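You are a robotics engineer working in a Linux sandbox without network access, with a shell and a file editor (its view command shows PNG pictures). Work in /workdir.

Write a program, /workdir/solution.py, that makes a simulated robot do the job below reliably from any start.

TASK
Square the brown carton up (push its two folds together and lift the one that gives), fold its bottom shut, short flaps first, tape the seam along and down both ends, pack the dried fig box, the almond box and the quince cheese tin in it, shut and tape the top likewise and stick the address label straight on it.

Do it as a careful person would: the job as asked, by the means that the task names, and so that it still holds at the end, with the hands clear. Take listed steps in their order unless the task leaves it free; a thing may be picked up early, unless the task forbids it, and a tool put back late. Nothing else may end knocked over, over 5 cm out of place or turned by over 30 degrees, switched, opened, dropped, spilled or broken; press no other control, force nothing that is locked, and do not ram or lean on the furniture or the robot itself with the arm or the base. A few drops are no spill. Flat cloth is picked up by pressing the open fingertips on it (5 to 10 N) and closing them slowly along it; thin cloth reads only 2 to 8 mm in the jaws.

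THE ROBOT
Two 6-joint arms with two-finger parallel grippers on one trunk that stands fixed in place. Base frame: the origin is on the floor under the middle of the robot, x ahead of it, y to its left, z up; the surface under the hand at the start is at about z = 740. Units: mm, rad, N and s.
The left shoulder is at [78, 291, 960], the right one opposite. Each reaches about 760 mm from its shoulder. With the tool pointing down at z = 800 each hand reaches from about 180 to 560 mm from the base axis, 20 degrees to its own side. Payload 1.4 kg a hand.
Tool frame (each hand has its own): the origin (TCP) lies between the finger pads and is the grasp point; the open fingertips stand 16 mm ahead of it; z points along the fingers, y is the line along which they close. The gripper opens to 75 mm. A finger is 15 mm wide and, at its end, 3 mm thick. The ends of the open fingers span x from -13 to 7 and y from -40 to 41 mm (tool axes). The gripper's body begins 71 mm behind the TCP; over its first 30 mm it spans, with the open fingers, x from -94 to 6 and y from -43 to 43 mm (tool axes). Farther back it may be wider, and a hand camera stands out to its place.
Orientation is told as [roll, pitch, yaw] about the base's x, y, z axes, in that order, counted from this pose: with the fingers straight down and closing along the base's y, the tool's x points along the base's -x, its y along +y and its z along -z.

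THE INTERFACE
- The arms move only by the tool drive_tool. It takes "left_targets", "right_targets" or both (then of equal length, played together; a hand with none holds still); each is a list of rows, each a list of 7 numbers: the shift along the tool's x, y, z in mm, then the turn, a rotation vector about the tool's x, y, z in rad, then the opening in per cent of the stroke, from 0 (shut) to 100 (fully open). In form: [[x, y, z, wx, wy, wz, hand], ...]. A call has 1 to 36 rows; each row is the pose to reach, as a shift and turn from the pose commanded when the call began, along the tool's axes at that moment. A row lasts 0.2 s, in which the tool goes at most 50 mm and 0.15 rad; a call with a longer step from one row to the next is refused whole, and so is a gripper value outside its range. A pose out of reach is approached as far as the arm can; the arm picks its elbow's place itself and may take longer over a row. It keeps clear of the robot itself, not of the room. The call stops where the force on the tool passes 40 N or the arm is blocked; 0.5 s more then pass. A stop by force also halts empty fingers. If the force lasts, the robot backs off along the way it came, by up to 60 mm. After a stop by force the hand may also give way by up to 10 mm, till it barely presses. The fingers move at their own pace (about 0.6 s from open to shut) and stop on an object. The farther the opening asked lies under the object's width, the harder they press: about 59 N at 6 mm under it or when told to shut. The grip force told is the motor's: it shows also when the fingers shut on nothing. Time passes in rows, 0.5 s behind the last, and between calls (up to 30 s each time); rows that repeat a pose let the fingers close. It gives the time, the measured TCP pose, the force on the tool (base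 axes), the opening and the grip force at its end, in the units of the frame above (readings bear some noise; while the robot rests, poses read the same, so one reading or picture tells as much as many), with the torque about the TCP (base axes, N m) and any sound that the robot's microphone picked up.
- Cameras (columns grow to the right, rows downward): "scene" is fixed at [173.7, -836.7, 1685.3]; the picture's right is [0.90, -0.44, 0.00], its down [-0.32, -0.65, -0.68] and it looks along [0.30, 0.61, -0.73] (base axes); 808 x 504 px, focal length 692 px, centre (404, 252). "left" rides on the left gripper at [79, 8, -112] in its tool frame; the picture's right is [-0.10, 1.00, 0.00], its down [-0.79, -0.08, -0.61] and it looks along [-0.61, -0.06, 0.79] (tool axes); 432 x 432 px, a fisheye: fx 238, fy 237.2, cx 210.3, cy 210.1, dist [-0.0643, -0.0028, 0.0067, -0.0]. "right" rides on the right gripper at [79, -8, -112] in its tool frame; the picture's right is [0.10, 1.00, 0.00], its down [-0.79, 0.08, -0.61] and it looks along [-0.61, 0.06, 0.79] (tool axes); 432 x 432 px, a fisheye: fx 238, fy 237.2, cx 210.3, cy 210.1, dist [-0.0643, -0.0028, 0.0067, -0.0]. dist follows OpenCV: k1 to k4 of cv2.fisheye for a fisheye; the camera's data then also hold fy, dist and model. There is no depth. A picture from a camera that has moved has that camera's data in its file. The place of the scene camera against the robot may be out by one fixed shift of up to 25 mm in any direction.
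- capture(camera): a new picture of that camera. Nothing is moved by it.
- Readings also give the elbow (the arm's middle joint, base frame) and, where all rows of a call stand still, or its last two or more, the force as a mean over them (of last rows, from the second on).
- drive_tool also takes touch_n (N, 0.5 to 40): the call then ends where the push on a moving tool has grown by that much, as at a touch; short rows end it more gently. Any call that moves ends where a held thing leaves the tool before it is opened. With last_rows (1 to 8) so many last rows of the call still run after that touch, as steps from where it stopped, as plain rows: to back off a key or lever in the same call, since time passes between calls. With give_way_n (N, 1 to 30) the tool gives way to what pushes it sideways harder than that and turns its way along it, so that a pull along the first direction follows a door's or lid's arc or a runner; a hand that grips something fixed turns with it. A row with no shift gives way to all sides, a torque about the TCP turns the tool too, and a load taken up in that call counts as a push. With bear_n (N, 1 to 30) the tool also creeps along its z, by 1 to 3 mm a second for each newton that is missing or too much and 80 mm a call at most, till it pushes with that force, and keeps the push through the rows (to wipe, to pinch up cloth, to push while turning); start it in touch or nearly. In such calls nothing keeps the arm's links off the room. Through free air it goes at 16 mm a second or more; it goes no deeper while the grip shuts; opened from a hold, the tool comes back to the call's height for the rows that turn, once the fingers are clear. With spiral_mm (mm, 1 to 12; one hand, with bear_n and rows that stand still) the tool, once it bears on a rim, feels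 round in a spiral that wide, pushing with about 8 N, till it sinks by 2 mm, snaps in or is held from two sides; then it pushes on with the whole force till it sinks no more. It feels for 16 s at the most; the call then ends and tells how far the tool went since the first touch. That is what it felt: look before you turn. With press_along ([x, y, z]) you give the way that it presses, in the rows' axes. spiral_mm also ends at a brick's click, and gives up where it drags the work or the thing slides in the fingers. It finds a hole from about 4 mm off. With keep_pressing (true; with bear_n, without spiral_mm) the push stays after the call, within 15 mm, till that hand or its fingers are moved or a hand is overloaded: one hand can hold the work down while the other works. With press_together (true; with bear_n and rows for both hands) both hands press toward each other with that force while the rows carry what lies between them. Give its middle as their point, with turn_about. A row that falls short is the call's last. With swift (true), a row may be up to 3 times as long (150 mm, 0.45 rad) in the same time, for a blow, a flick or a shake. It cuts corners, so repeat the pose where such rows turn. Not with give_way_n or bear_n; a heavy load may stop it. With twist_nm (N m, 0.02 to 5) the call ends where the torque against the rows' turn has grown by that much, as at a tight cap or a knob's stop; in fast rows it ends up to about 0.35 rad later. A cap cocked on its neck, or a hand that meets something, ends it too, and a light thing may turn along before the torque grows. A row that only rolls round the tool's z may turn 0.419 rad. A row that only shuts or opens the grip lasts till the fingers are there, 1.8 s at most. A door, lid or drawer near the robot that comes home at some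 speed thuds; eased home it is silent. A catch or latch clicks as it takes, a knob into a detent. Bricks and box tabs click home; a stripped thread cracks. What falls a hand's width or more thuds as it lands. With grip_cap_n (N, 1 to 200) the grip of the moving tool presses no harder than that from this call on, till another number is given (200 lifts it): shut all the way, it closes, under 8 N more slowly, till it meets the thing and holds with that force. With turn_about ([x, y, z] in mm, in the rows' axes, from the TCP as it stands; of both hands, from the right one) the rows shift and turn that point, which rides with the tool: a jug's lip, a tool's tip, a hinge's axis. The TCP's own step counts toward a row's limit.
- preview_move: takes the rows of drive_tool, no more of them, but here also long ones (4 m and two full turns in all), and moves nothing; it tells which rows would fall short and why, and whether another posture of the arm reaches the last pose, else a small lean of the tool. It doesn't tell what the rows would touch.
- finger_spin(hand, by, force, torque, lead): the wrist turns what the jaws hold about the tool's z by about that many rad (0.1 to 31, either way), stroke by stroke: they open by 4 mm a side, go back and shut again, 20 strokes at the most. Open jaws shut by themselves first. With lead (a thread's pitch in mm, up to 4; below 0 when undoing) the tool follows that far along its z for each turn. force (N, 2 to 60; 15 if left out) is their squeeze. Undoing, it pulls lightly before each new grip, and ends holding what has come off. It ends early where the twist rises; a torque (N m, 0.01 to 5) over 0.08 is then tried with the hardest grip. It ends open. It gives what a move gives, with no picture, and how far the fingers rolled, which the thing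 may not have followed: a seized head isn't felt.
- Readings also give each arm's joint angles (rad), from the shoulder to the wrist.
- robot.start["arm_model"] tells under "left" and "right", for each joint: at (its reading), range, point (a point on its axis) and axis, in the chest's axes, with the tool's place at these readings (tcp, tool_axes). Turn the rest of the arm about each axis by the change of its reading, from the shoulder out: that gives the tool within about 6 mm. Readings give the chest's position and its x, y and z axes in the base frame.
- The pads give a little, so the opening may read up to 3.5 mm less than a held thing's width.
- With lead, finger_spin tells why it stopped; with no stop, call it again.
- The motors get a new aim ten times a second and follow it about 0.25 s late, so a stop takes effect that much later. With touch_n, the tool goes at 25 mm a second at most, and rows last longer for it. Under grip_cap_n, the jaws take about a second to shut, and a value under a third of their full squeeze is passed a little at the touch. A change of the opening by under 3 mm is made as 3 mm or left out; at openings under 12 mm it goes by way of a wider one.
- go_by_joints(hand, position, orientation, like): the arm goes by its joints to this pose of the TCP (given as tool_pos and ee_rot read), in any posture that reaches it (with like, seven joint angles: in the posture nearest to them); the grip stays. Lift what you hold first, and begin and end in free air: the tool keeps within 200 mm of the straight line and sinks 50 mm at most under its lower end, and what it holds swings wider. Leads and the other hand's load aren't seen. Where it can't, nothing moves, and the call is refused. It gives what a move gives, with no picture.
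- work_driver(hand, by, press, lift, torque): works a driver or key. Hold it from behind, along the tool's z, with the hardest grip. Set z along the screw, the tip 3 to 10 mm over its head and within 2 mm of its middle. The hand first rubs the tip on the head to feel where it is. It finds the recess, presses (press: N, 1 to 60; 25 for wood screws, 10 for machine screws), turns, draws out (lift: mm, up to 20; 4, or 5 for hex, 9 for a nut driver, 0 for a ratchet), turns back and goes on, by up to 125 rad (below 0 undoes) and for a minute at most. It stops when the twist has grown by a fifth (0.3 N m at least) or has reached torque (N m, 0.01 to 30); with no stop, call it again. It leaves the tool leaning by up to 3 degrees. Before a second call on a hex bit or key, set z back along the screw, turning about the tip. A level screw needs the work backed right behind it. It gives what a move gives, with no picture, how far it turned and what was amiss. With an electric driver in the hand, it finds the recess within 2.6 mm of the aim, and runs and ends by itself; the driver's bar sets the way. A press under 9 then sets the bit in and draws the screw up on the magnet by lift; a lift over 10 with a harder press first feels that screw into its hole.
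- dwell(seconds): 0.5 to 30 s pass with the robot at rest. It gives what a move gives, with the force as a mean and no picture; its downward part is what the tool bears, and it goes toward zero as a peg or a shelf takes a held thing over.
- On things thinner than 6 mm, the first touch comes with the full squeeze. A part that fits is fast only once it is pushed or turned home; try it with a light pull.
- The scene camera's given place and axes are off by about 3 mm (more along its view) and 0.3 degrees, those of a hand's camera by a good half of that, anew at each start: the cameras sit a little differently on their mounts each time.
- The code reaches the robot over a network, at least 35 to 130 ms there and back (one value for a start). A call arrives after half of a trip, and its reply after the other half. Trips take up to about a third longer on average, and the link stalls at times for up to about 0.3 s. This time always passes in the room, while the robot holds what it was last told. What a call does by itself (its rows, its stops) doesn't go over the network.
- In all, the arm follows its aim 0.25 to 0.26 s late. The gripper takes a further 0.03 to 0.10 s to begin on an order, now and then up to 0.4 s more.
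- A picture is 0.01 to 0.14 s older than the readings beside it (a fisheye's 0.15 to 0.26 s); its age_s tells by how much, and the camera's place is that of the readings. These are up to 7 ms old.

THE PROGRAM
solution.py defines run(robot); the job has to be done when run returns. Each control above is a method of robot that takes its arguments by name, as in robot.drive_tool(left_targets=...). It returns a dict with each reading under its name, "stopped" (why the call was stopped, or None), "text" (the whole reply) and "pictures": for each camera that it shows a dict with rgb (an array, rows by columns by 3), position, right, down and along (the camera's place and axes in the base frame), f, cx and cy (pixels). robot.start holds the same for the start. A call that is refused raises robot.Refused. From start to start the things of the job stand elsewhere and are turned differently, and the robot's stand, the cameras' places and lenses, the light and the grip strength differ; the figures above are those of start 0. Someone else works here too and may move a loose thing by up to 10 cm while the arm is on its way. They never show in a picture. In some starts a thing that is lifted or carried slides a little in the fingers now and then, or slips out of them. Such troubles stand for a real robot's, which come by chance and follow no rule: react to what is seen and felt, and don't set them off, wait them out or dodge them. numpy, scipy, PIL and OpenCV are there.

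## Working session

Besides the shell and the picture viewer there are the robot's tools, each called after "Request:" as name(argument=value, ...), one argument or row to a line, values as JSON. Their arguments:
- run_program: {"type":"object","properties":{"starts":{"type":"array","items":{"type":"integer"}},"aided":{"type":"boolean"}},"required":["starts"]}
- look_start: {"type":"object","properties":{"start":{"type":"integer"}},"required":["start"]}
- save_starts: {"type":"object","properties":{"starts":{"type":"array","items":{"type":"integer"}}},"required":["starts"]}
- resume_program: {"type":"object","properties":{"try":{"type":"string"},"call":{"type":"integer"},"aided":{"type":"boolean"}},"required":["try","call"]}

Start 0 reads:
time: 0.0
left_tool_pos: [288.6, 166.8, 991.0]
left_ee_rot: [-0.005, 0.004, -0.002]
left_wrist_force: [0.0, 0.3, 0.6]
left_moment: [-0.01, 0.01, 0.01]
left_grip_width: 74.9
left_grasp_force: 0.1
left_joint angles: [0.452, 0.12, 0.0, 1.656, 1.367, 1.564, 0.449]
left_elbow: [106.1, 278.1, 1222.2]
right_tool_pos: [320.0, -92.8, 955.6]
right_ee_rot: [0.009, 0.0, 0.002]
right_wrist_force: [-0.4, 0.3, -0.6]
right_moment: [0.01, 0.0, 0.02]
right_grip_width: 74.9
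right_grasp_force: 0.1
right_joint angles: [0.595, 0.367, 0.0, 1.485, 1.285, 1.562, 0.592]
right_elbow: [155.2, -236.0, 1206.0]
chest position: [-0.0, -0.2, 960.1]
chest axes: [[1.0, 0.0, 0.0], [0.0, 1.0, 0.0], [0.0, 0.0, 1.0]]
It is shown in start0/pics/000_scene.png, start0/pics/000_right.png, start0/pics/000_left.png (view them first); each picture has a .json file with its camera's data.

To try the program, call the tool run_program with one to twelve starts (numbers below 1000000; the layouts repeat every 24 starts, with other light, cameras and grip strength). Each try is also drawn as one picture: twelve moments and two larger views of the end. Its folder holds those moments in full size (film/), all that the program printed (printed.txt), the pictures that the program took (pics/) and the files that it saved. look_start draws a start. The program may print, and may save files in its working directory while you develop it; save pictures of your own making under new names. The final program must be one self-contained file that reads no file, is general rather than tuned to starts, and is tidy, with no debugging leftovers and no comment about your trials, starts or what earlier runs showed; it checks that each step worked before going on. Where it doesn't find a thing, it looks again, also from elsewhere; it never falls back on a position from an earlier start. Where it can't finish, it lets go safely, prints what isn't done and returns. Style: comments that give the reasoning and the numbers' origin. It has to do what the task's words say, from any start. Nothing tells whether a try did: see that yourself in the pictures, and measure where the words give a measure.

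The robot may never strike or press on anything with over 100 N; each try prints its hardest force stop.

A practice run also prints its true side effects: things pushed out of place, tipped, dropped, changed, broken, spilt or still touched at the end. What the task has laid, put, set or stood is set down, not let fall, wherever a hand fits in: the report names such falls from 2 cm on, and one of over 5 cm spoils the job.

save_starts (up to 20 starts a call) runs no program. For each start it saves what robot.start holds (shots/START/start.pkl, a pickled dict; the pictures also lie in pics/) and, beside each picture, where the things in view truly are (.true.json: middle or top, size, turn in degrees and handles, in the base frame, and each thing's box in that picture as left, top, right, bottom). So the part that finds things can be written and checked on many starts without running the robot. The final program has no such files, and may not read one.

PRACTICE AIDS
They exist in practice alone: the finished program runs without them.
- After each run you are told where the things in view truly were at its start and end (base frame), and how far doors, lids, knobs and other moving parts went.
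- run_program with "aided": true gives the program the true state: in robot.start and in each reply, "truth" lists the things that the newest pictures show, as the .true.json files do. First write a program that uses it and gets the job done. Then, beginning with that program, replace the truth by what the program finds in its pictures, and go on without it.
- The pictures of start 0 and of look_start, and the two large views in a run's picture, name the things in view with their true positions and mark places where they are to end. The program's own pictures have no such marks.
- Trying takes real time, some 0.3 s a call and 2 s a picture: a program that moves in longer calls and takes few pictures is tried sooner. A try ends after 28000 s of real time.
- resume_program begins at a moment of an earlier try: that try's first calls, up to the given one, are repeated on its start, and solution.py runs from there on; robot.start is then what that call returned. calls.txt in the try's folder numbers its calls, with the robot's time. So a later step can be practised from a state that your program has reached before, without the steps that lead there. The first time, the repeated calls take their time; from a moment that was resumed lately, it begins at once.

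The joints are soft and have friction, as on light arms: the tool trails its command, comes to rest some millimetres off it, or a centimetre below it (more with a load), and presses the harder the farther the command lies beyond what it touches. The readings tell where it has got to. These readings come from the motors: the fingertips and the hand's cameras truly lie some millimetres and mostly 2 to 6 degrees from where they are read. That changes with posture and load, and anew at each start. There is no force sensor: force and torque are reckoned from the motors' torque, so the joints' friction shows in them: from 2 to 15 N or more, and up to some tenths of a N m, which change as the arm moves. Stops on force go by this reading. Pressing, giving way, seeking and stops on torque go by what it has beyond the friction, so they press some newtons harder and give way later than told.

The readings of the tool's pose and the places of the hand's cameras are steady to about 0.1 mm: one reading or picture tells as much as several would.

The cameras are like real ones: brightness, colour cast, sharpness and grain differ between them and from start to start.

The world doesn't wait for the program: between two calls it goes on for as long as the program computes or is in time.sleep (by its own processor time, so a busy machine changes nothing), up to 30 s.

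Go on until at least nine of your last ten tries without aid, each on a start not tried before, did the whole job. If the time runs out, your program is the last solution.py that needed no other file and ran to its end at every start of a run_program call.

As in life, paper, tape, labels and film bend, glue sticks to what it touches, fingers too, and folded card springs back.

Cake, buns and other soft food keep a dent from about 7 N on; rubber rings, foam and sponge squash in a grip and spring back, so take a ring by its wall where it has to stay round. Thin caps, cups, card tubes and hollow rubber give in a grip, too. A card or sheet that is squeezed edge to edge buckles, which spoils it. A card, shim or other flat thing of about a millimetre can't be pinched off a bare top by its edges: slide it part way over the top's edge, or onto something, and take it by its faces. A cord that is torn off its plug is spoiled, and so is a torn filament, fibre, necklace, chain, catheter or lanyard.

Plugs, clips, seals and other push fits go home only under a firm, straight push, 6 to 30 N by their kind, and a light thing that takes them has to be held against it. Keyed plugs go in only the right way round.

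```bash
cd /workdir; ls -laR . | head -50; cat start0/pics/*.json; nproc; free -g; python3 -V; pip list 2>/dev/null | head -80
```

```text
.:
total 16
drwxr-xr-x  4 agent agent 4096 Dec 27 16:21 .
drwxr-xr-x 22 root  root  4096 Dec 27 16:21 ..
drwxr-xr-x  2 agent agent 4096 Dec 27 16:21 pics
drwxr-xr-x  3 agent agent 4096 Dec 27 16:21 start0

./pics:
total 8
drwxr-xr-x 2 agent agent 4096 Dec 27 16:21 .
drwxr-xr-x 4 agent agent 4096 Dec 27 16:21 ..

./start0:
total 12
drwxr-xr-x 3 agent agent 4096 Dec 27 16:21 .
drwxr-xr-x 4 agent agent 4096 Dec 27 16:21 ..
drwxr-xr-x 2 agent agent 4096 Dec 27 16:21 pics

./start0/pics:
total 1176
drwxr-xr-x 2 agent agent   4096 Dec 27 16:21 .
drwxr-xr-x 3 agent agent   4096 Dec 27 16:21 ..
-rw-r--r-- 1 agent agent    273 Jan  1  1970 000_left.json
-rw-r--r-- 1 agent agent 297629 Jan  1  1970 000_left.png
-rw-r--r-- 1 agent agent    270 Jan  1  1970 000_right.json
-rw-r--r-- 1 agent agent 247783 Jan  1  1970 000_right.png
-rw-r--r-- 1 agent agent    195 Jan  1  1970 000_scene.json
-rw-r--r-- 1 agent agent 633619 Jan  1  1970 000_scene.png
{"position": [210.7, 176.4, 1102.9], "right": [0.1001, 0.9949, -0.0048], "down": [0.7883, -0.0764, 0.6106], "along": [0.6072, -0.0649, -0.7919], "f": 238.0, "cx": 210.3, "cy": 210.1, "fy": 237.2, "dist": [-0.0643, -0.0028, 0.0067, -0.0], "model": "fisheye", "age_s": 0.226}{"position": [241.9, -101.9, 1068.1], "right": [-0.0992, 0.995, 0.0104], "down": [0.7867, 0.072, 0.6132], "along": [0.6094, 0.0689, -0.7898], "f": 238.0, "cx": 210.3, "cy": 210.1, "fy": 237.2, "dist": [-0.0643, -0.0028, 0.0067, -0.0], "model": "fisheye", "age_s": 0.203}{"position": [173.7, -836.7, 1685.3], "right": [0.8962, -0.4436, 0.0], "down": [-0.324, -0.6546, -0.6831], "along": [0.303, 0.6122, -0.7304], "f": 692.4, "cx": 404.0, "cy":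 252.0, "age_s": 0.065}2
               total        used        free      shared  buff/cache   available
Mem:               3           0           3           0           0           3
Swap:              0           0           0
Python 3.13.15
```

View /workdir/start0/pics/000_scene.png

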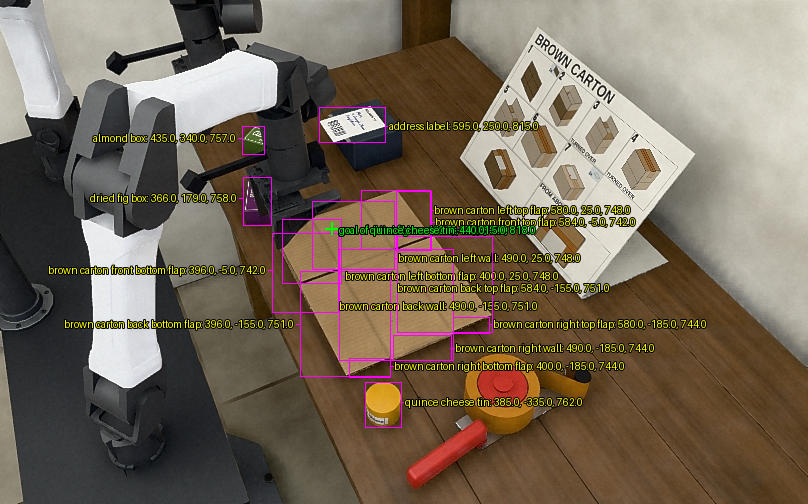

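View /workdir/start0/pics/000_right.png

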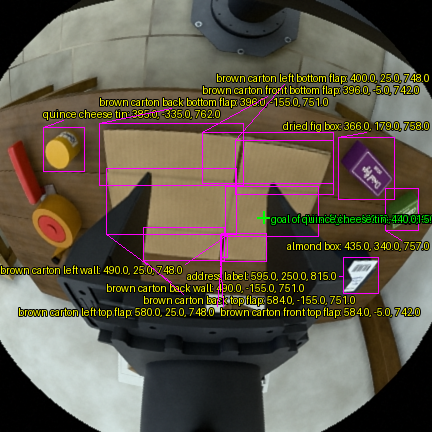

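View /workdir/start0/pics/000_left.png

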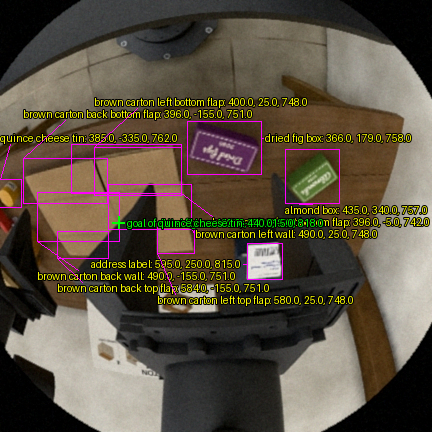

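Request:
save_starts(
  starts=[0,1,2,3,4,5,6,7,8,9,10,11],
)

```text
shots/0: start.pkl, pics/000_scene.true.json, pics/000_right.true.json, pics/000_left.true.json
shots/1: start.pkl, pics/000_scene.true.json, pics/000_right.true.json, pics/000_left.true.json
shots/2: start.pkl, pics/000_scene.true.json, pics/000_right.true.json, pics/000_left.true.json
shots/3: start.pkl, pics/000_scene.true.json, pics/000_right.true.json, pics/000_left.true.json
shots/4: start.pkl, pics/000_scene.true.json, pics/000_right.true.json, pics/000_left.true.json
shots/5: start.pkl, pics/000_scene.true.json, pics/000_right.true.json, pics/000_left.true.json
shots/6: start.pkl, pics/000_scene.true.json, pics/000_right.true.json, pics/000_left.true.json
shots/7: start.pkl, pics/000_scene.true.json, pics/000_right.true.json, pics/000_left.true.json
shots/8: start.pkl, pics/000_scene.true.json, pics/000_right.true.json, pics/000_left.true.json
shots/9: start.pkl, pics/000_scene.true.json, pics/000_right.true.json, pics/000_left.true.json
shots/10: start.pkl, pics/000_scene.true.json, pics/000_right.true.json, pics/000_left.true.json
shots/11: start.pkl, pics/000_scene.true.json, pics/000_right.true.json, pics/000_left.true.json
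```

```bash
cd /workdir; ls -R shots/0; cat shots/0/pics/000_scene.true.json; python3 -c "
import pickle
d=pickle.load(open('shots/0/start.pkl','rb'))
for k,v in d.items():
    if k=='pictures':
        for c,p in v.items(): print(c,{a:(b if a!='rgb' else b.shape) for a,b in p.items()})
    else: print(k,':',v)
"
```

```text
shots/0:
pics
start.pkl

shots/0/pics:
000_left.json
000_left.png
000_left.true.json
000_right.json
000_right.png
000_right.true.json
000_scene.json
000_scene.png
000_scene.true.json
{"time_s": 0.0, "things": [{"name": "dried fig box", "centre": [366.0, 179.0, 758.0], "size": [100.0, 52.0, 36.0], "yaw": -112.0, "tilt": 0, "foot_top_z": [740.0, 776.0], "box": [243, 177, 271, 225]}, {"name": "brown carton inside", "top": [440.0, -5.0, 818.0], "size": [198.0, 138.0], "yaw": -90.0}, {"name": "almond box", "centre": [435.0, 340.0, 757.0], "size": [85.0, 50.0, 34.0], "yaw": -50.0, "tilt": 0, "foot_top_z": [740.0, 774.0], "box": [242, 126, 264, 154]}, {"name": "quince cheese tin", "centre": [385.0, -335.0, 762.0], "size": [52.0, 52.0, 44.0], "yaw": -90.0, "tilt": 0, "foot_top_z": [740.0, 784.0], "box": [365, 382, 401, 427]}, {"name": "address label", "centre": [595.0, 250.0, 815.0], "size": [76.0, 114.0, 0.0], "yaw": -90.0, "tilt": 0, "foot_top_z": [814.0, 816.0], "box": [319, 107, 385, 142]}, {"name": "brown carton back bottom flap", "centre": [396.0, -155.0, 751.0], "handles": [[366.0, -189.0, 751.0]], "moves": "turns", "axis": [0.0, -1.0, 0.0], "pivot": [434.0, -155.0, 751.0], "now": 0.0, "shut_open": [90.0, 0.0], "box": [300, 271, 390, 376]}, {"name": "brown carton right bottom flap", "centre": [400.0, -185.0, 744.0], "handles": [[370.0, -161.0, 744.0]], "moves": "turns", "axis": [0.0, 1.0, -0.03], "pivot": [438.0, -185.0, 744.0], "now": -0.0, "shut_open":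 [90.0, 0.0], "box": [349, 358, 390, 377]}, {"name": "brown carton front bottom flap", "centre": [396.0, -5.0, 742.0], "handles": [[366.0, 29.0, 742.0]], "moves": "turns", "axis": [0.0, 1.0, 0.0], "pivot": [434.0, -5.0, 742.0], "now": 0.0, "shut_open": [90.0, 0.0], "box": [272, 233, 338, 312]}, {"name": "brown carton left bottom flap", "centre": [400.0, 25.0, 748.0], "handles": [[370.0, 1.0, 749.0]], "moves": "turns", "axis": [0.0, -1.0, 0.03], "pivot": [438.0, 25.0, 748.0], "now": 0.0, "shut_open": [90.0, 0.0], "box": [282, 219, 341, 283]}, {"name": "brown carton back wall", "centre": [490.0, -155.0, 751.0], "moves": "turns", "axis": [-1.0, 0.0, 0.0], "pivot": [490.0, -260.0, 749.0], "now": 178.0, "shut_open": [90.0, 0.0], "box": [339, 249, 453, 360]}, {"name": "brown carton right wall", "centre": [490.0, -185.0, 744.0], "moves": "turns", "axis": [-1.0, 0.0, 0.0], "pivot": [490.0, -110.0, 743.0], "now": 2.0, "shut_open": [90.0, 0.0], "box": [393, 335, 451, 360]}, {"name": "brown carton left wall", "centre": [490.0, 25.0, 748.0], "moves": "turns", "axis": [-1.0, 0.0, 0.0], "pivot": [490.0, -50.0, 749.0], "now": 2.0, "shut_open": [90.0, 0.0], "box": [312, 201, 394, 269]}, {"name": "brown carton back top flap", "centre": [584.0, -155.0, 751.0], "handles": [[614.0, -155.0, 751.0]], "moves": "turns", "axis": [0.0, 1.0, 0.0], "pivot": [546.0, -155.0, 751.0], "now": 0.0, "shut_open": [90.0, 0.0], "box": [397, 236, 492, 332]}, {"name": "brown carton right top flap", "centre": [580.0, -185.0, 744.0], "handles": [[610.0, -185.0, 744.0]], "moves": "turns", "axis": [0.0, -1.0, 0.03], "pivot": [542.0, -185.0, 744.0], "now": -0.0, "shut_open": [90.0, 0.0], "box": [453, 317, 489, 333]}, {"name": "brown carton front top flap", "centre": [584.0, -5.0, 742.0], "handles": [[614.0, -5.0, 742.0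]], "moves": "turns", "axis": [0.0, -1.0, 0.0], "pivot": [546.0, -5.0, 742.0], "now": 0.0, "shut_open": [90.0, 0.0], "box": [396, 191, 431, 250]}, {"name": "brown carton left top flap", "centre": [580.0, 25.0, 748.0], "handles": [[610.0, 25.0, 748.0]], "moves": "turns", "axis": [0.0, 1.0, -0.03], "pivot": [542.0, 25.0, 748.0], "now": 0.0, "shut_open": [90.0, 0.0], "box": [361, 190, 430, 249]}]}stopped : None
text : time: 0.0
left_tool_pos: [288.6, 166.8, 991.0]
left_ee_rot: [-0.005, 0.004, -0.002]
left_wrist_force: [0.0, 0.3, 0.6]
left_moment: [-0.01, 0.01, 0.01]
left_grip_width: 74.9
left_grasp_force: 0.1
left_joint angles: [0.452, 0.12, 0.0, 1.656, 1.367, 1.564, 0.449]
left_elbow: [106.1, 278.1, 1222.2]
right_tool_pos: [320.0, -92.8, 955.6]
right_ee_rot: [0.009, 0.0, 0.002]
right_wrist_force: [-0.4, 0.3, -0.6]
right_moment: [0.01, 0.0, 0.02]
right_grip_width: 74.9
right_grasp_force: 0.1
right_joint angles: [0.595, 0.367, 0.0, 1.485, 1.285, 1.562, 0.592]
right_elbow: [155.2, -236.0, 1206.0]
chest position: [-0.0, -0.2, 960.1]
chest axes: [[1.0, 0.0, 0.0], [0.0, 1.0, 0.0], [0.0, 0.0, 1.0]]
time : 0.0
left_tool_pos : [288.6, 166.8, 991.0]
left_ee_rot : [-0.005, 0.004, -0.002]
left_wrist_force : [0.0, 0.3, 0.6]
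left_moment : [-0.01, 0.01, 0.01]
left_grip_width : 74.9
left_grasp_force : 0.1
left_joint angles : [0.452, 0.12, 0.0, 1.656, 1.367, 1.564, 0.449]
left_elbow : [106.1, 278.1, 1222.2]
right_tool_pos : [320.0, -92.8, 955.6]
right_ee_rot : [0.009, 0.0, 0.002]
right_wrist_force : [-0.4, 0.3, -0.6]
right_moment : [0.01, 0.0, 0.02]
right_grip_width : 74.9
right_grasp_force : 0.1
right_joint angles : [0.595, 0.367, 0.0, 1.485, 1.285, 1.562, 0.592]
right_elbow : [155.2, -236.0, 1206.0]
chest position : [-0.0, -0.2, 960.1]
chest axes : [[1.0, 0.0, 0.0], [0.0, 1.0, 0.0], [0.0, 0.0, 1.0]]
scene {'position': array([ 173.7, -836.7, 1685.3]), 'right': array([ 0.8962, -0.4436,  0.    ]), 'down': array([-0.324 , -0.6546, -0.6831]), 'along': array([ 0.303 ,  0.6122, -0.7304]), 'f': 692.4, 'cx': 404.0, 'cy': 252.0, 'age_s': 0.065, 'rgb': (504, 808, 3)}
right {'position': array([ 241.9, -101.9, 1068.1]), 'right': array([-0.0992,  0.995 ,  0.0104]), 'down': array([0.7867, 0.072 , 0.6132]), 'along': array([ 0.6094,  0.0689, -0.7898]), 'f': 238.0, 'cx': 210.3, 'cy': 210.1, 'fy': 237.2, 'dist': array([-0.0643, -0.0028,  0.0067, -0.    ]), 'model': 'fisheye', 'age_s': 0.203, 'rgb': (432, 432, 3)}
left {'position': array([ 210.7,  176.4, 1102.9]), 'right': array([ 0.1001,  0.9949, -0.0048]), 'down': array([ 0.7883, -0.0764,  0.6106]), 'along': array([ 0.6072, -0.0649, -0.7919]), 'f': 238.0, 'cx': 210.3, 'cy': 210.1, 'fy': 237.2, 'dist': array([-0.0643, -0.0028,  0.0067, -0.    ]), 'model': 'fisheye', 'age_s': 0.226, 'rgb': (432, 432, 3)}
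arm_model : {'left': {'at': [0.45117, 0.11956, 0.0, 1.65544, 1.36659, 1.56451, 0.44925], 'range': [[-2.58309, 3.01942], [-1.53589, 2.05949], [0.0, 0.0], [0.03491, 3.05433], [-1.53589, 1.53589], [0.03491, 3.10669], [-2.05949, 2.05949]], 'point': [[60.0, 300.0, -40.9], [78.0, 291.3, 0.0], [78.0, 291.3, 0.0], [106.3, 277.5, 262.1], [333.2, 167.6, 271.1], [368.7, 150.4, 197.1], [333.1, 167.4, 161.8]], 'axis': [[0.0, 0.0, -1.0], [0.4361, 0.8999, 0.0], [0.0, 0.0, 0.0], [0.4361, 0.8999, 0.0], [0.4361, 0.8999, 0.0], [0.8999, -0.4361, -0.0001], [0.0028, 0.0056, 1.0]], 'slides': [False, False, False, False, False, False, False], 'tcp': [288.7, 166.8, 31.0], 'tool_axes': [[-1.0, 0.002, 0.0028], [0.002, 1.0, -0.0056], [-0.0028, -0.0056, -1.0]]}, 'right': {'at': [0.59481, 0.36669, 0.0, 1.48545, 1.28421, 1.56277, 0.59236], 'range': [[-2.58309, 3.01942], [-1.53589, 2.05949], [0.0, 0.0], [0.03491, 3.05433], [-1.53589, 1.53589], [0.03491, 3.10669], [-2.05949, 2.05949]], 'point': [[60.0, -300.0, -40.9], [76.6, -288.8, 0.0], [76.6, -288.8, 0.0], [154.9, -235.7, 246.4], [363.7, -94.5, 236.0], [396.7, -72.2, 162.2], [364.0, -94.0, 126.7]], 'axis': [[0.0, 0.0, 1.0], [-0.5604, 0.8282, 0.0], [0.0, 0.0, 0.0], [-0.5604, 0.8282, 0.0], [-0.5604, 0.8282, 0.0], [-0.8282, -0.5604, -0.0051], [-0.0003, 0.0095, -1.0]], 'slides': [False, False, False, False, False, False, False], 'tcp': [320.0, -92.8, -4.2], 'tool_axes': [[-1.0, -0.0025, 0.0002], [-0.0025, 1.0, 0.0095], [-0.0003, 0.0095, -1.0]]}}
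```

Request:
save_starts(
  starts=[12,13,14,15,16,17,18,19,20,21,22,23],
)

```text
shots/12: start.pkl, pics/000_scene.true.json, pics/000_right.true.json, pics/000_left.true.json
shots/13: start.pkl, pics/000_scene.true.json, pics/000_right.true.json, pics/000_left.true.json
shots/14: start.pkl, pics/000_scene.true.json, pics/000_right.true.json, pics/000_left.true.json
shots/15: start.pkl, pics/000_scene.true.json, pics/000_right.true.json, pics/000_left.true.json
shots/16: start.pkl, pics/000_scene.true.json, pics/000_right.true.json, pics/000_left.true.json
shots/17: start.pkl, pics/000_scene.true.json, pics/000_right.true.json, pics/000_left.true.json
shots/18: start.pkl, pics/000_scene.true.json, pics/000_right.true.json, pics/000_left.true.json
shots/19: start.pkl, pics/000_scene.true.json, pics/000_right.true.json, pics/000_left.true.json
shots/20: start.pkl, pics/000_scene.true.json, pics/000_right.true.json, pics/000_left.true.json
shots/21: start.pkl, pics/000_scene.true.json, pics/000_right.true.json, pics/000_left.true.json
shots/22: start.pkl, pics/000_scene.true.json, pics/000_right.true.json, pics/000_left.true.json
shots/23: start.pkl, pics/000_scene.true.json, pics/000_right.true.json, pics/000_left.true.json
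```

```bash
cd /workdir; mkdir -p v; cat > /tmp/m.py <<'E'
import pickle,numpy as np,cv2,json
from PIL import Image
ims=[]
for s in range(24):
    d=pickle.load(open(f'shots/{s}/start.pkl','rb'))
    im=d['pictures']['scene']['rgb'].copy()
    cv2.putText(im,str(s),(10,30),0,1,(255,255,0),2)
    ims.append(im)
    print(s,im.shape,np.round(d['pictures']['scene']['position']),d['pictures']['scene']['f'],d['left_tool_pos'],d['right_tool_pos'],d['chest position'])
for k in range(4):
    g=np.vstack([np.hstack(ims[k*6+r*2:k*6+r*2+2]) for r in range(3)])
    Image.fromarray(g).save(f'v/all{k}.png')
im=ims[0]
Image.fromarray(im).resize((1616,1008),Image.LANCZOS).save('v/s0.png')
Image.fromarray(im[10:310,440:720]).resize((1400,1500),Image.LANCZOS).save('v/s0card.png')
Image.fromarray(im[330:500,380:620]).resize((1440,1020),Image.LANCZOS).save('v/s0gun.png')
E
python3 /tmp/m.py
```

```text
0 (504, 808, 3) [ 174. -837. 1685.] 692.4 [288.6, 166.8, 991.0] [320.0, -92.8, 955.6] [-0.0, -0.2, 960.1]
1 (504, 808, 3) [  93.   75. 1733.] 629.9 [245.5, 484.5, 985.8] [310.9, -124.6, 956.2] [-0.1, 0.0, 960.1]
2 (504, 808, 3) [  86. -579. 1334.] 692.4 [256.3, 472.3, 998.6] [260.5, -87.7, 1020.1] [-0.0, 0.1, 959.9]
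3 (504, 808, 3) [ 302.   68. 1701.] 671.0 [311.0, 116.8, 955.8] [343.2, -192.6, 959.3] [-0.1, -0.1, 960.1]
4 (504, 808, 3) [ 113. -562. 1426.] 571.2 [290.0, 164.8, 1001.6] [316.7, -107.4, 954.8] [0.0, 0.0, 960.1]
5 (504, 808, 3) [ 230.  502. 1654.] 641.7 [255.5, 472.8, 955.2] [310.5, -112.9, 980.3] [0.0, -0.1, 960.0]
6 (504, 808, 3) [ 249. -666. 1417.] 618.2 [350.7, 185.8, 956.6] [342.4, -187.8, 955.1] [-0.0, -0.0, 960.0]
7 (504, 808, 3) [  -24. -1053.  1938.] 692.4 [375.0, 229.8, 955.7] [322.2, -84.3, 955.8] [0.0, 0.0, 959.9]
8 (504, 808, 3) [ 262. -707. 1786.] 692.4 [299.5, 258.2, 1004.7] [270.9, -42.8, 954.5] [-0.1, -0.0, 959.9]
9 (504, 808, 3) [ 263.  602. 1594.] 692.4 [257.1, 471.7, 996.1] [300.3, -143.5, 1020.3] [-0.0, -0.1, 960.0]
10 (504, 808, 3) [ 138. -678. 1402.] 624.2 [276.5, 444.2, 953.0] [354.6, -171.7, 955.5] [-0.1, 0.0, 960.0]
11 (504, 808, 3) [ 207. -660. 1877.] 692.4 [349.4, 183.2, 955.0] [267.5, -57.1, 954.9] [0.0, -0.1, 960.1]
12 (504, 808, 3) [ 168. -901. 1720.] 692.4 [358.3, 168.9, 956.7] [304.9, -136.1, 982.9] [-0.2, -0.1, 960.1]
13 (504, 808, 3) [ 222. -669. 1346.] 595.6 [260.2, 471.4, 953.7] [312.2, -123.0, 982.2] [0.0, 0.1, 960.0]
14 (504, 808, 3) [ 372. -656. 1460.] 642.6 [306.4, 548.0, 956.7] [314.8, -110.2, 955.6] [-0.1, -0.0, 960.0]
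15 (504, 808, 3) [ 366. -471. 1659.] 625.5 [245.8, 483.5, 1000.6] [251.9, -108.0, 1020.5] [-0.1, 0.0, 960.1]
16 (504, 808, 3) [ 132. -631. 1343.] 589.5 [340.7, 198.6, 954.7] [271.2, -40.0, 955.4] [-0.1, -0.1, 959.9]
17 (504, 808, 3) [ 115.  472. 1629.] 692.4 [255.4, 468.3, 1018.8] [354.2, -173.3, 955.4] [0.1, -0.0, 960.1]
18 (504, 808, 3) [ 202. -524. 1434.] 574.1 [325.3, 226.3, 1001.3] [270.7, -42.4, 955.2] [0.1, -0.0, 960.1]
19 (504, 808, 3) [ 472. -643. 1391.] 666.1 [227.5, 500.6, 1022.3] [262.4, -78.3, 1001.0] [-0.0, 0.1, 959.9]
20 (504, 808, 3) [  97. -621. 1319.] 611.0 [356.4, 273.8, 954.7] [271.8, -14.5, 956.0] [-0.0, 0.1, 960.1]
21 (504, 808, 3) [ 138. -836. 1594.] 692.4 [357.3, 217.9, 955.4] [322.4, -90.2, 955.0] [-0.1, 0.2, 960.0]
22 (504, 808, 3) [ 115. -704. 1750.] 692.4 [329.5, 215.9, 955.1] [267.8, -57.2, 955.3] [-0.4, 0.0, 960.2]
23 (504, 808, 3) [ 294. -648. 1416.] 668.5 [321.7, 233.9, 986.8] [266.7, -65.8, 1005.3] [-0.2, 0.1, 959.8]
```

View /workdir/v/s0.png

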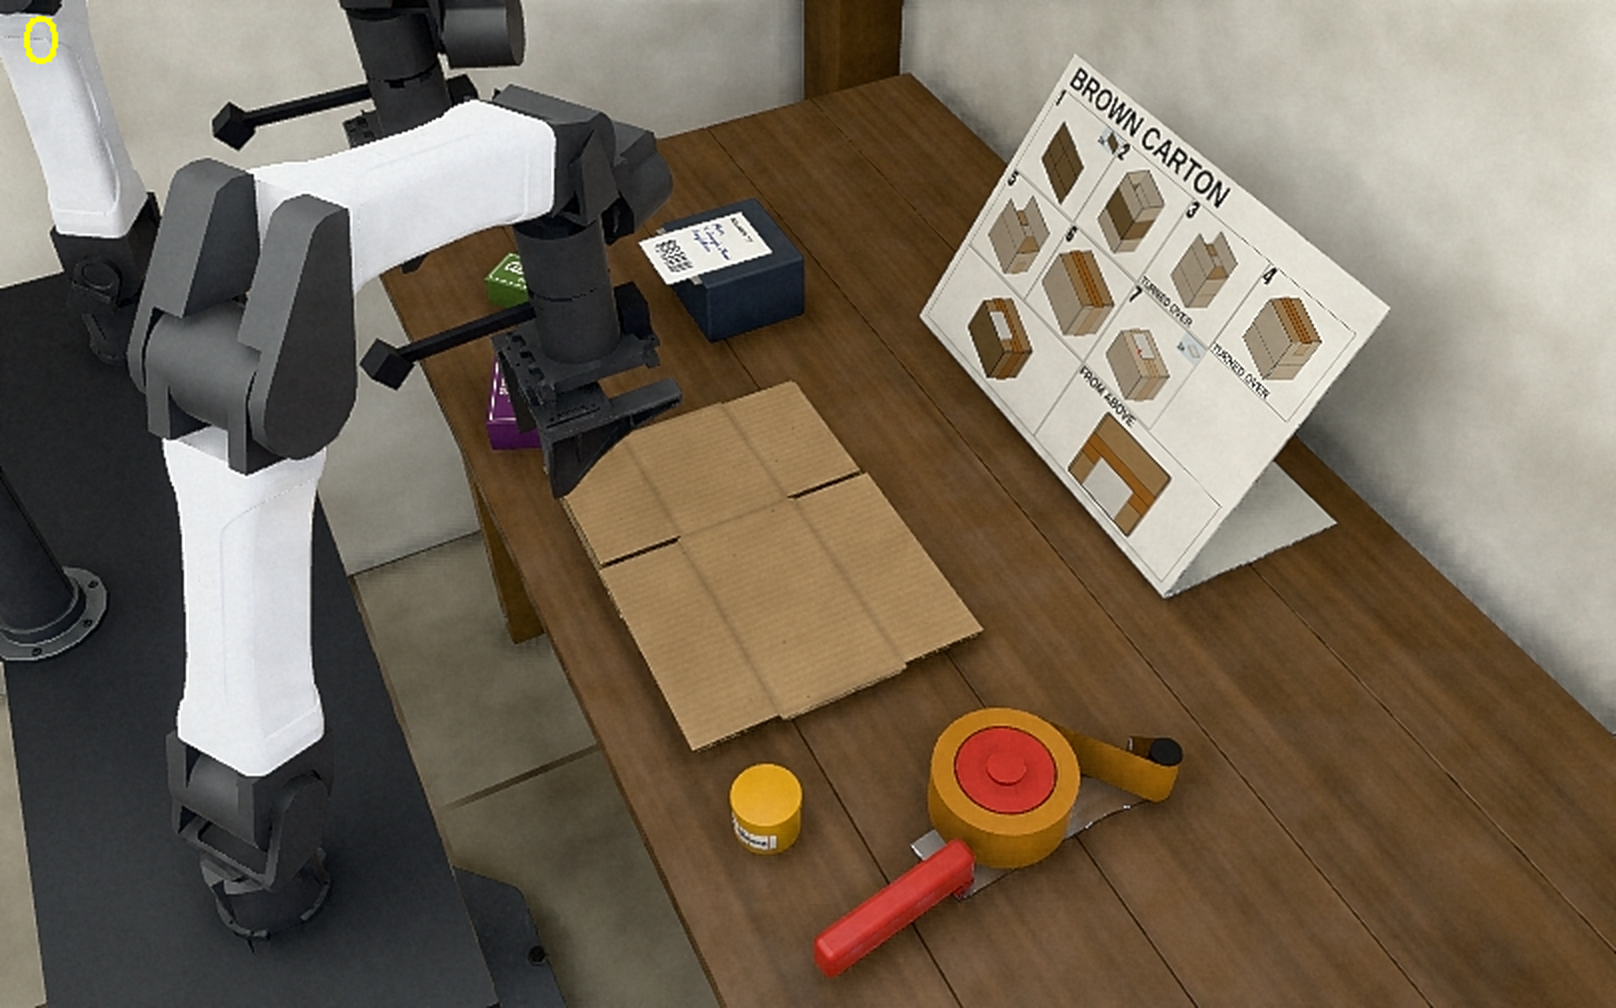

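View /workdir/v/s0card.png

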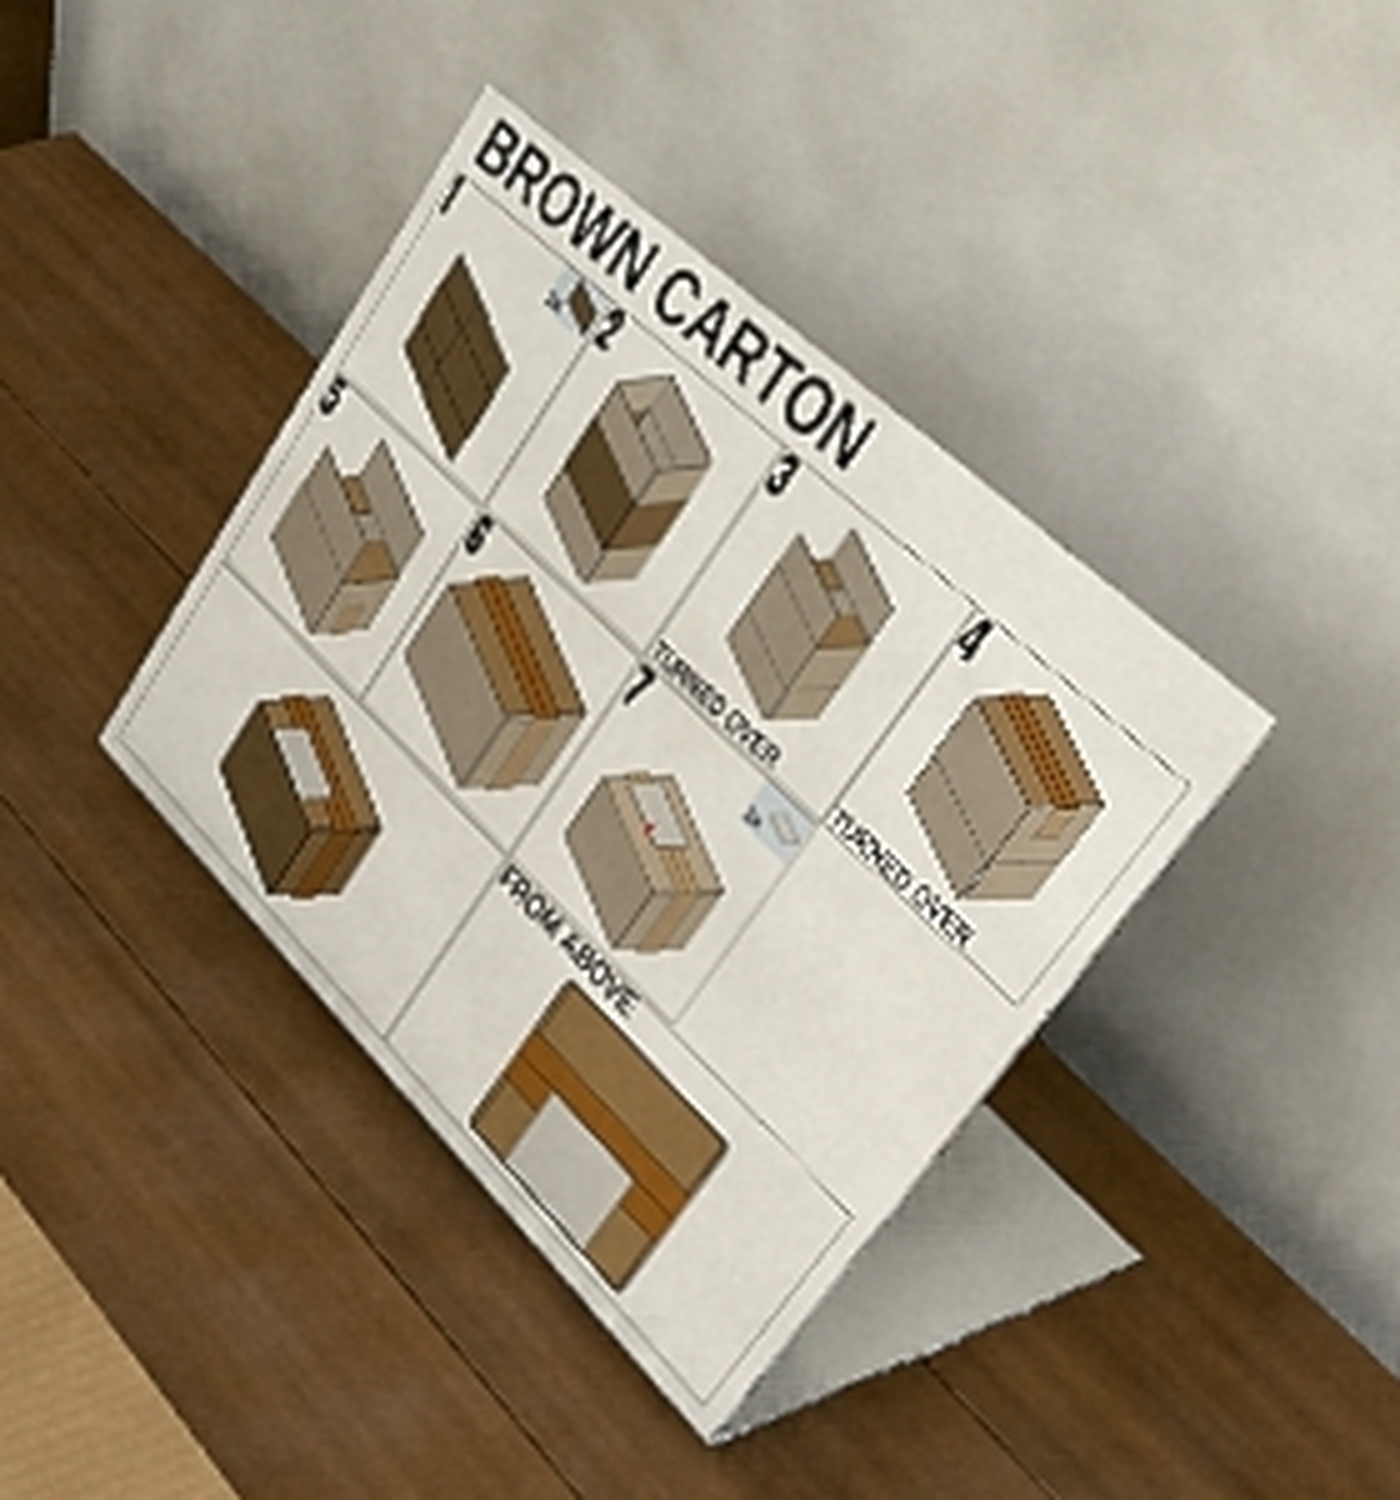

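View /workdir/v/s0gun.png

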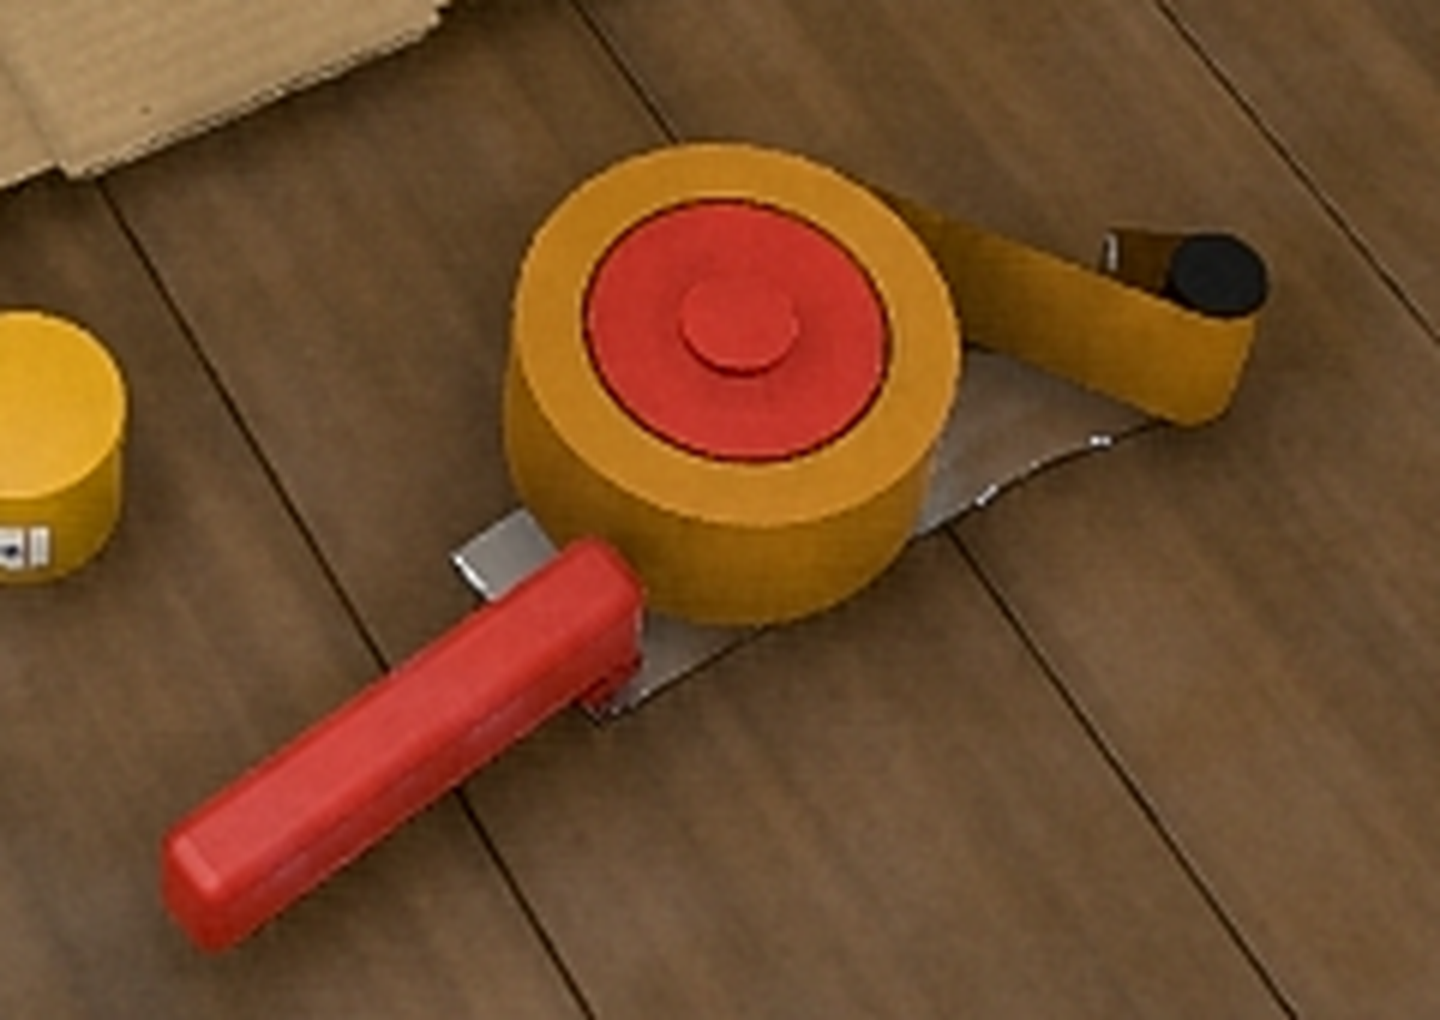

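View /workdir/v/all0.png

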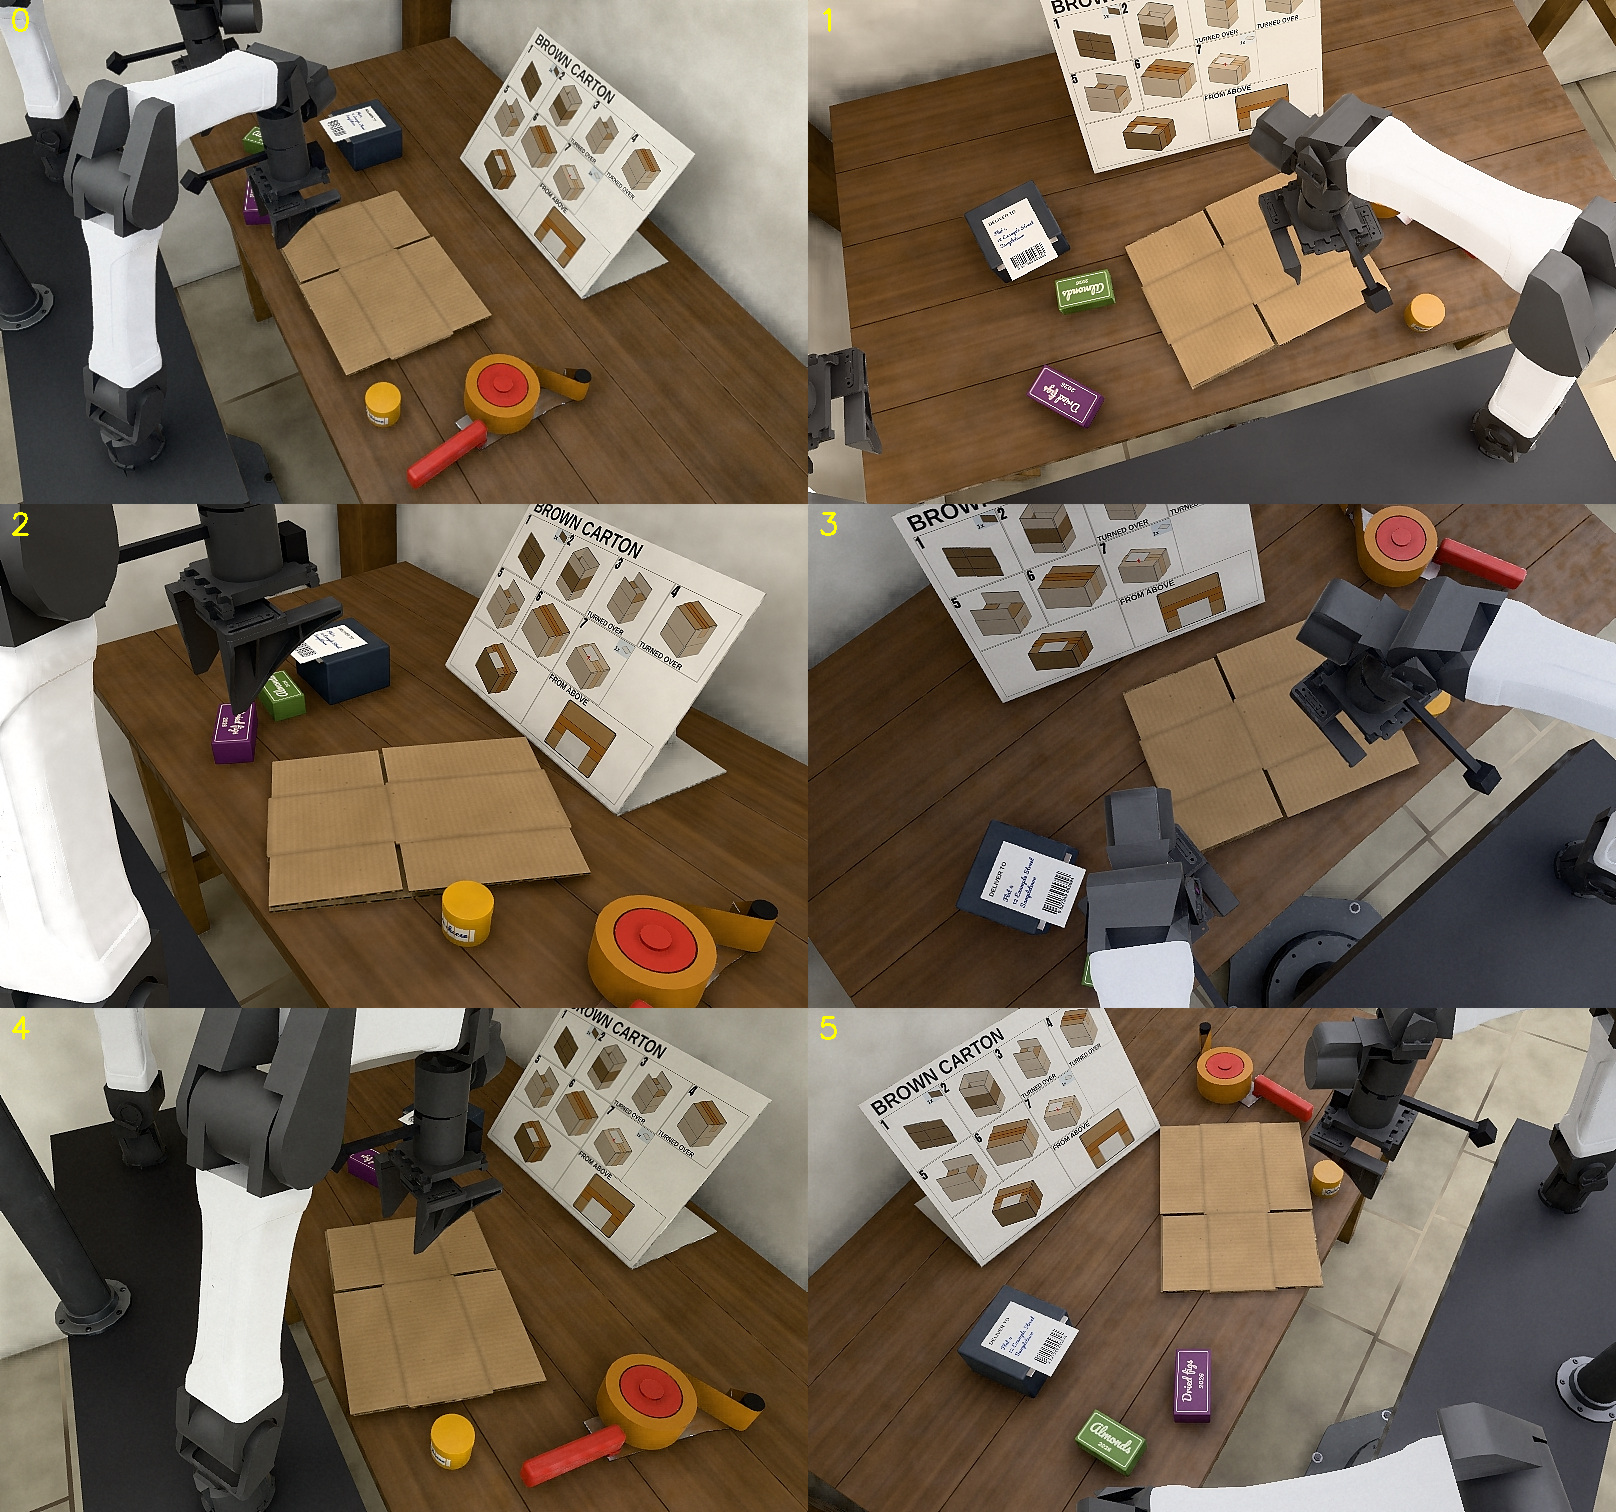

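```bash
cd /workdir; cat > /tmp/m.py <<'E'
import pickle,numpy as np,cv2,json
names=set()
for s in range(24):
    T={}
    for c in ('scene','left','right'):
        for t in json.load(open(f'shots/{s}/pics/000_{c}.true.json'))['things']: T[t['name']]=t
    names|=set(T)
    def f(n):
        t=T.get(n)
        return '--' if t is None else f"{t['centre'][0]:.0f},{t['centre'][1]:.0f},{t['centre'][2]:.0f}/{t['yaw']:.0f}"
    bw=T['brown carton back wall'];lw=T['brown carton left wall'];rw=T['brown carton right wall']
    ax=np.array(bw['axis'])
    c=(np.array(lw['pivot'])+np.array(rw['pivot']))/2
    print(s,'carton',c,'ax %.0f'%np.degrees(np.arctan2(-ax[1],-ax[0])),'L %.0f W %.0f'%(np.linalg.norm(np.array(bw['pivot'])-lw['pivot']),np.linalg.norm(np.array(bw['pivot'])-rw['pivot'])),T.get('brown carton inside',{}).get('size'),'| fig',f('dried fig box'),'alm',f('almond box'),'tin',f('quince cheese tin'),'lab',f('address label'), [T[n]['size'] for n in ('dried fig box','almond box','quince cheese tin','address label') if n in T] if s<4 else '')
print(names)
E
python3 /tmp/m.py; python3 -c "
from PIL import Image
import numpy as np
a=[np.array(Image.open(f'/workdir/v/all{k}.png').resize((808,756),Image.LANCZOS)) for k in (1,2,3)]
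Image.fromarray(np.hstack(a)).save('/workdir/v/rest.png')"
```

```text
0 carton [490. -80. 746.] ax -0 L 210 W 150 [198.0, 138.0] | fig 366,179,758/-112 alm 435,340,757/-50 tin 385,-335,762/-90 lab 595,250,815/-90 [[100.0, 52.0, 36.0], [85.0, 50.0, 34.0], [52.0, 52.0, 44.0], [76.0, 114.0, 0.0]]Traceback (most recent call last):
  File "/tmp/m.py", line 11, in <module>
    bw=T['brown carton back wall'];lw=T['brown carton left wall'];rw=T['brown carton right wall']
                                                                     ~^^^^^^^^^^^^^^^^^^^^^^^^^^^
KeyError: 'brown carton right wall'
```

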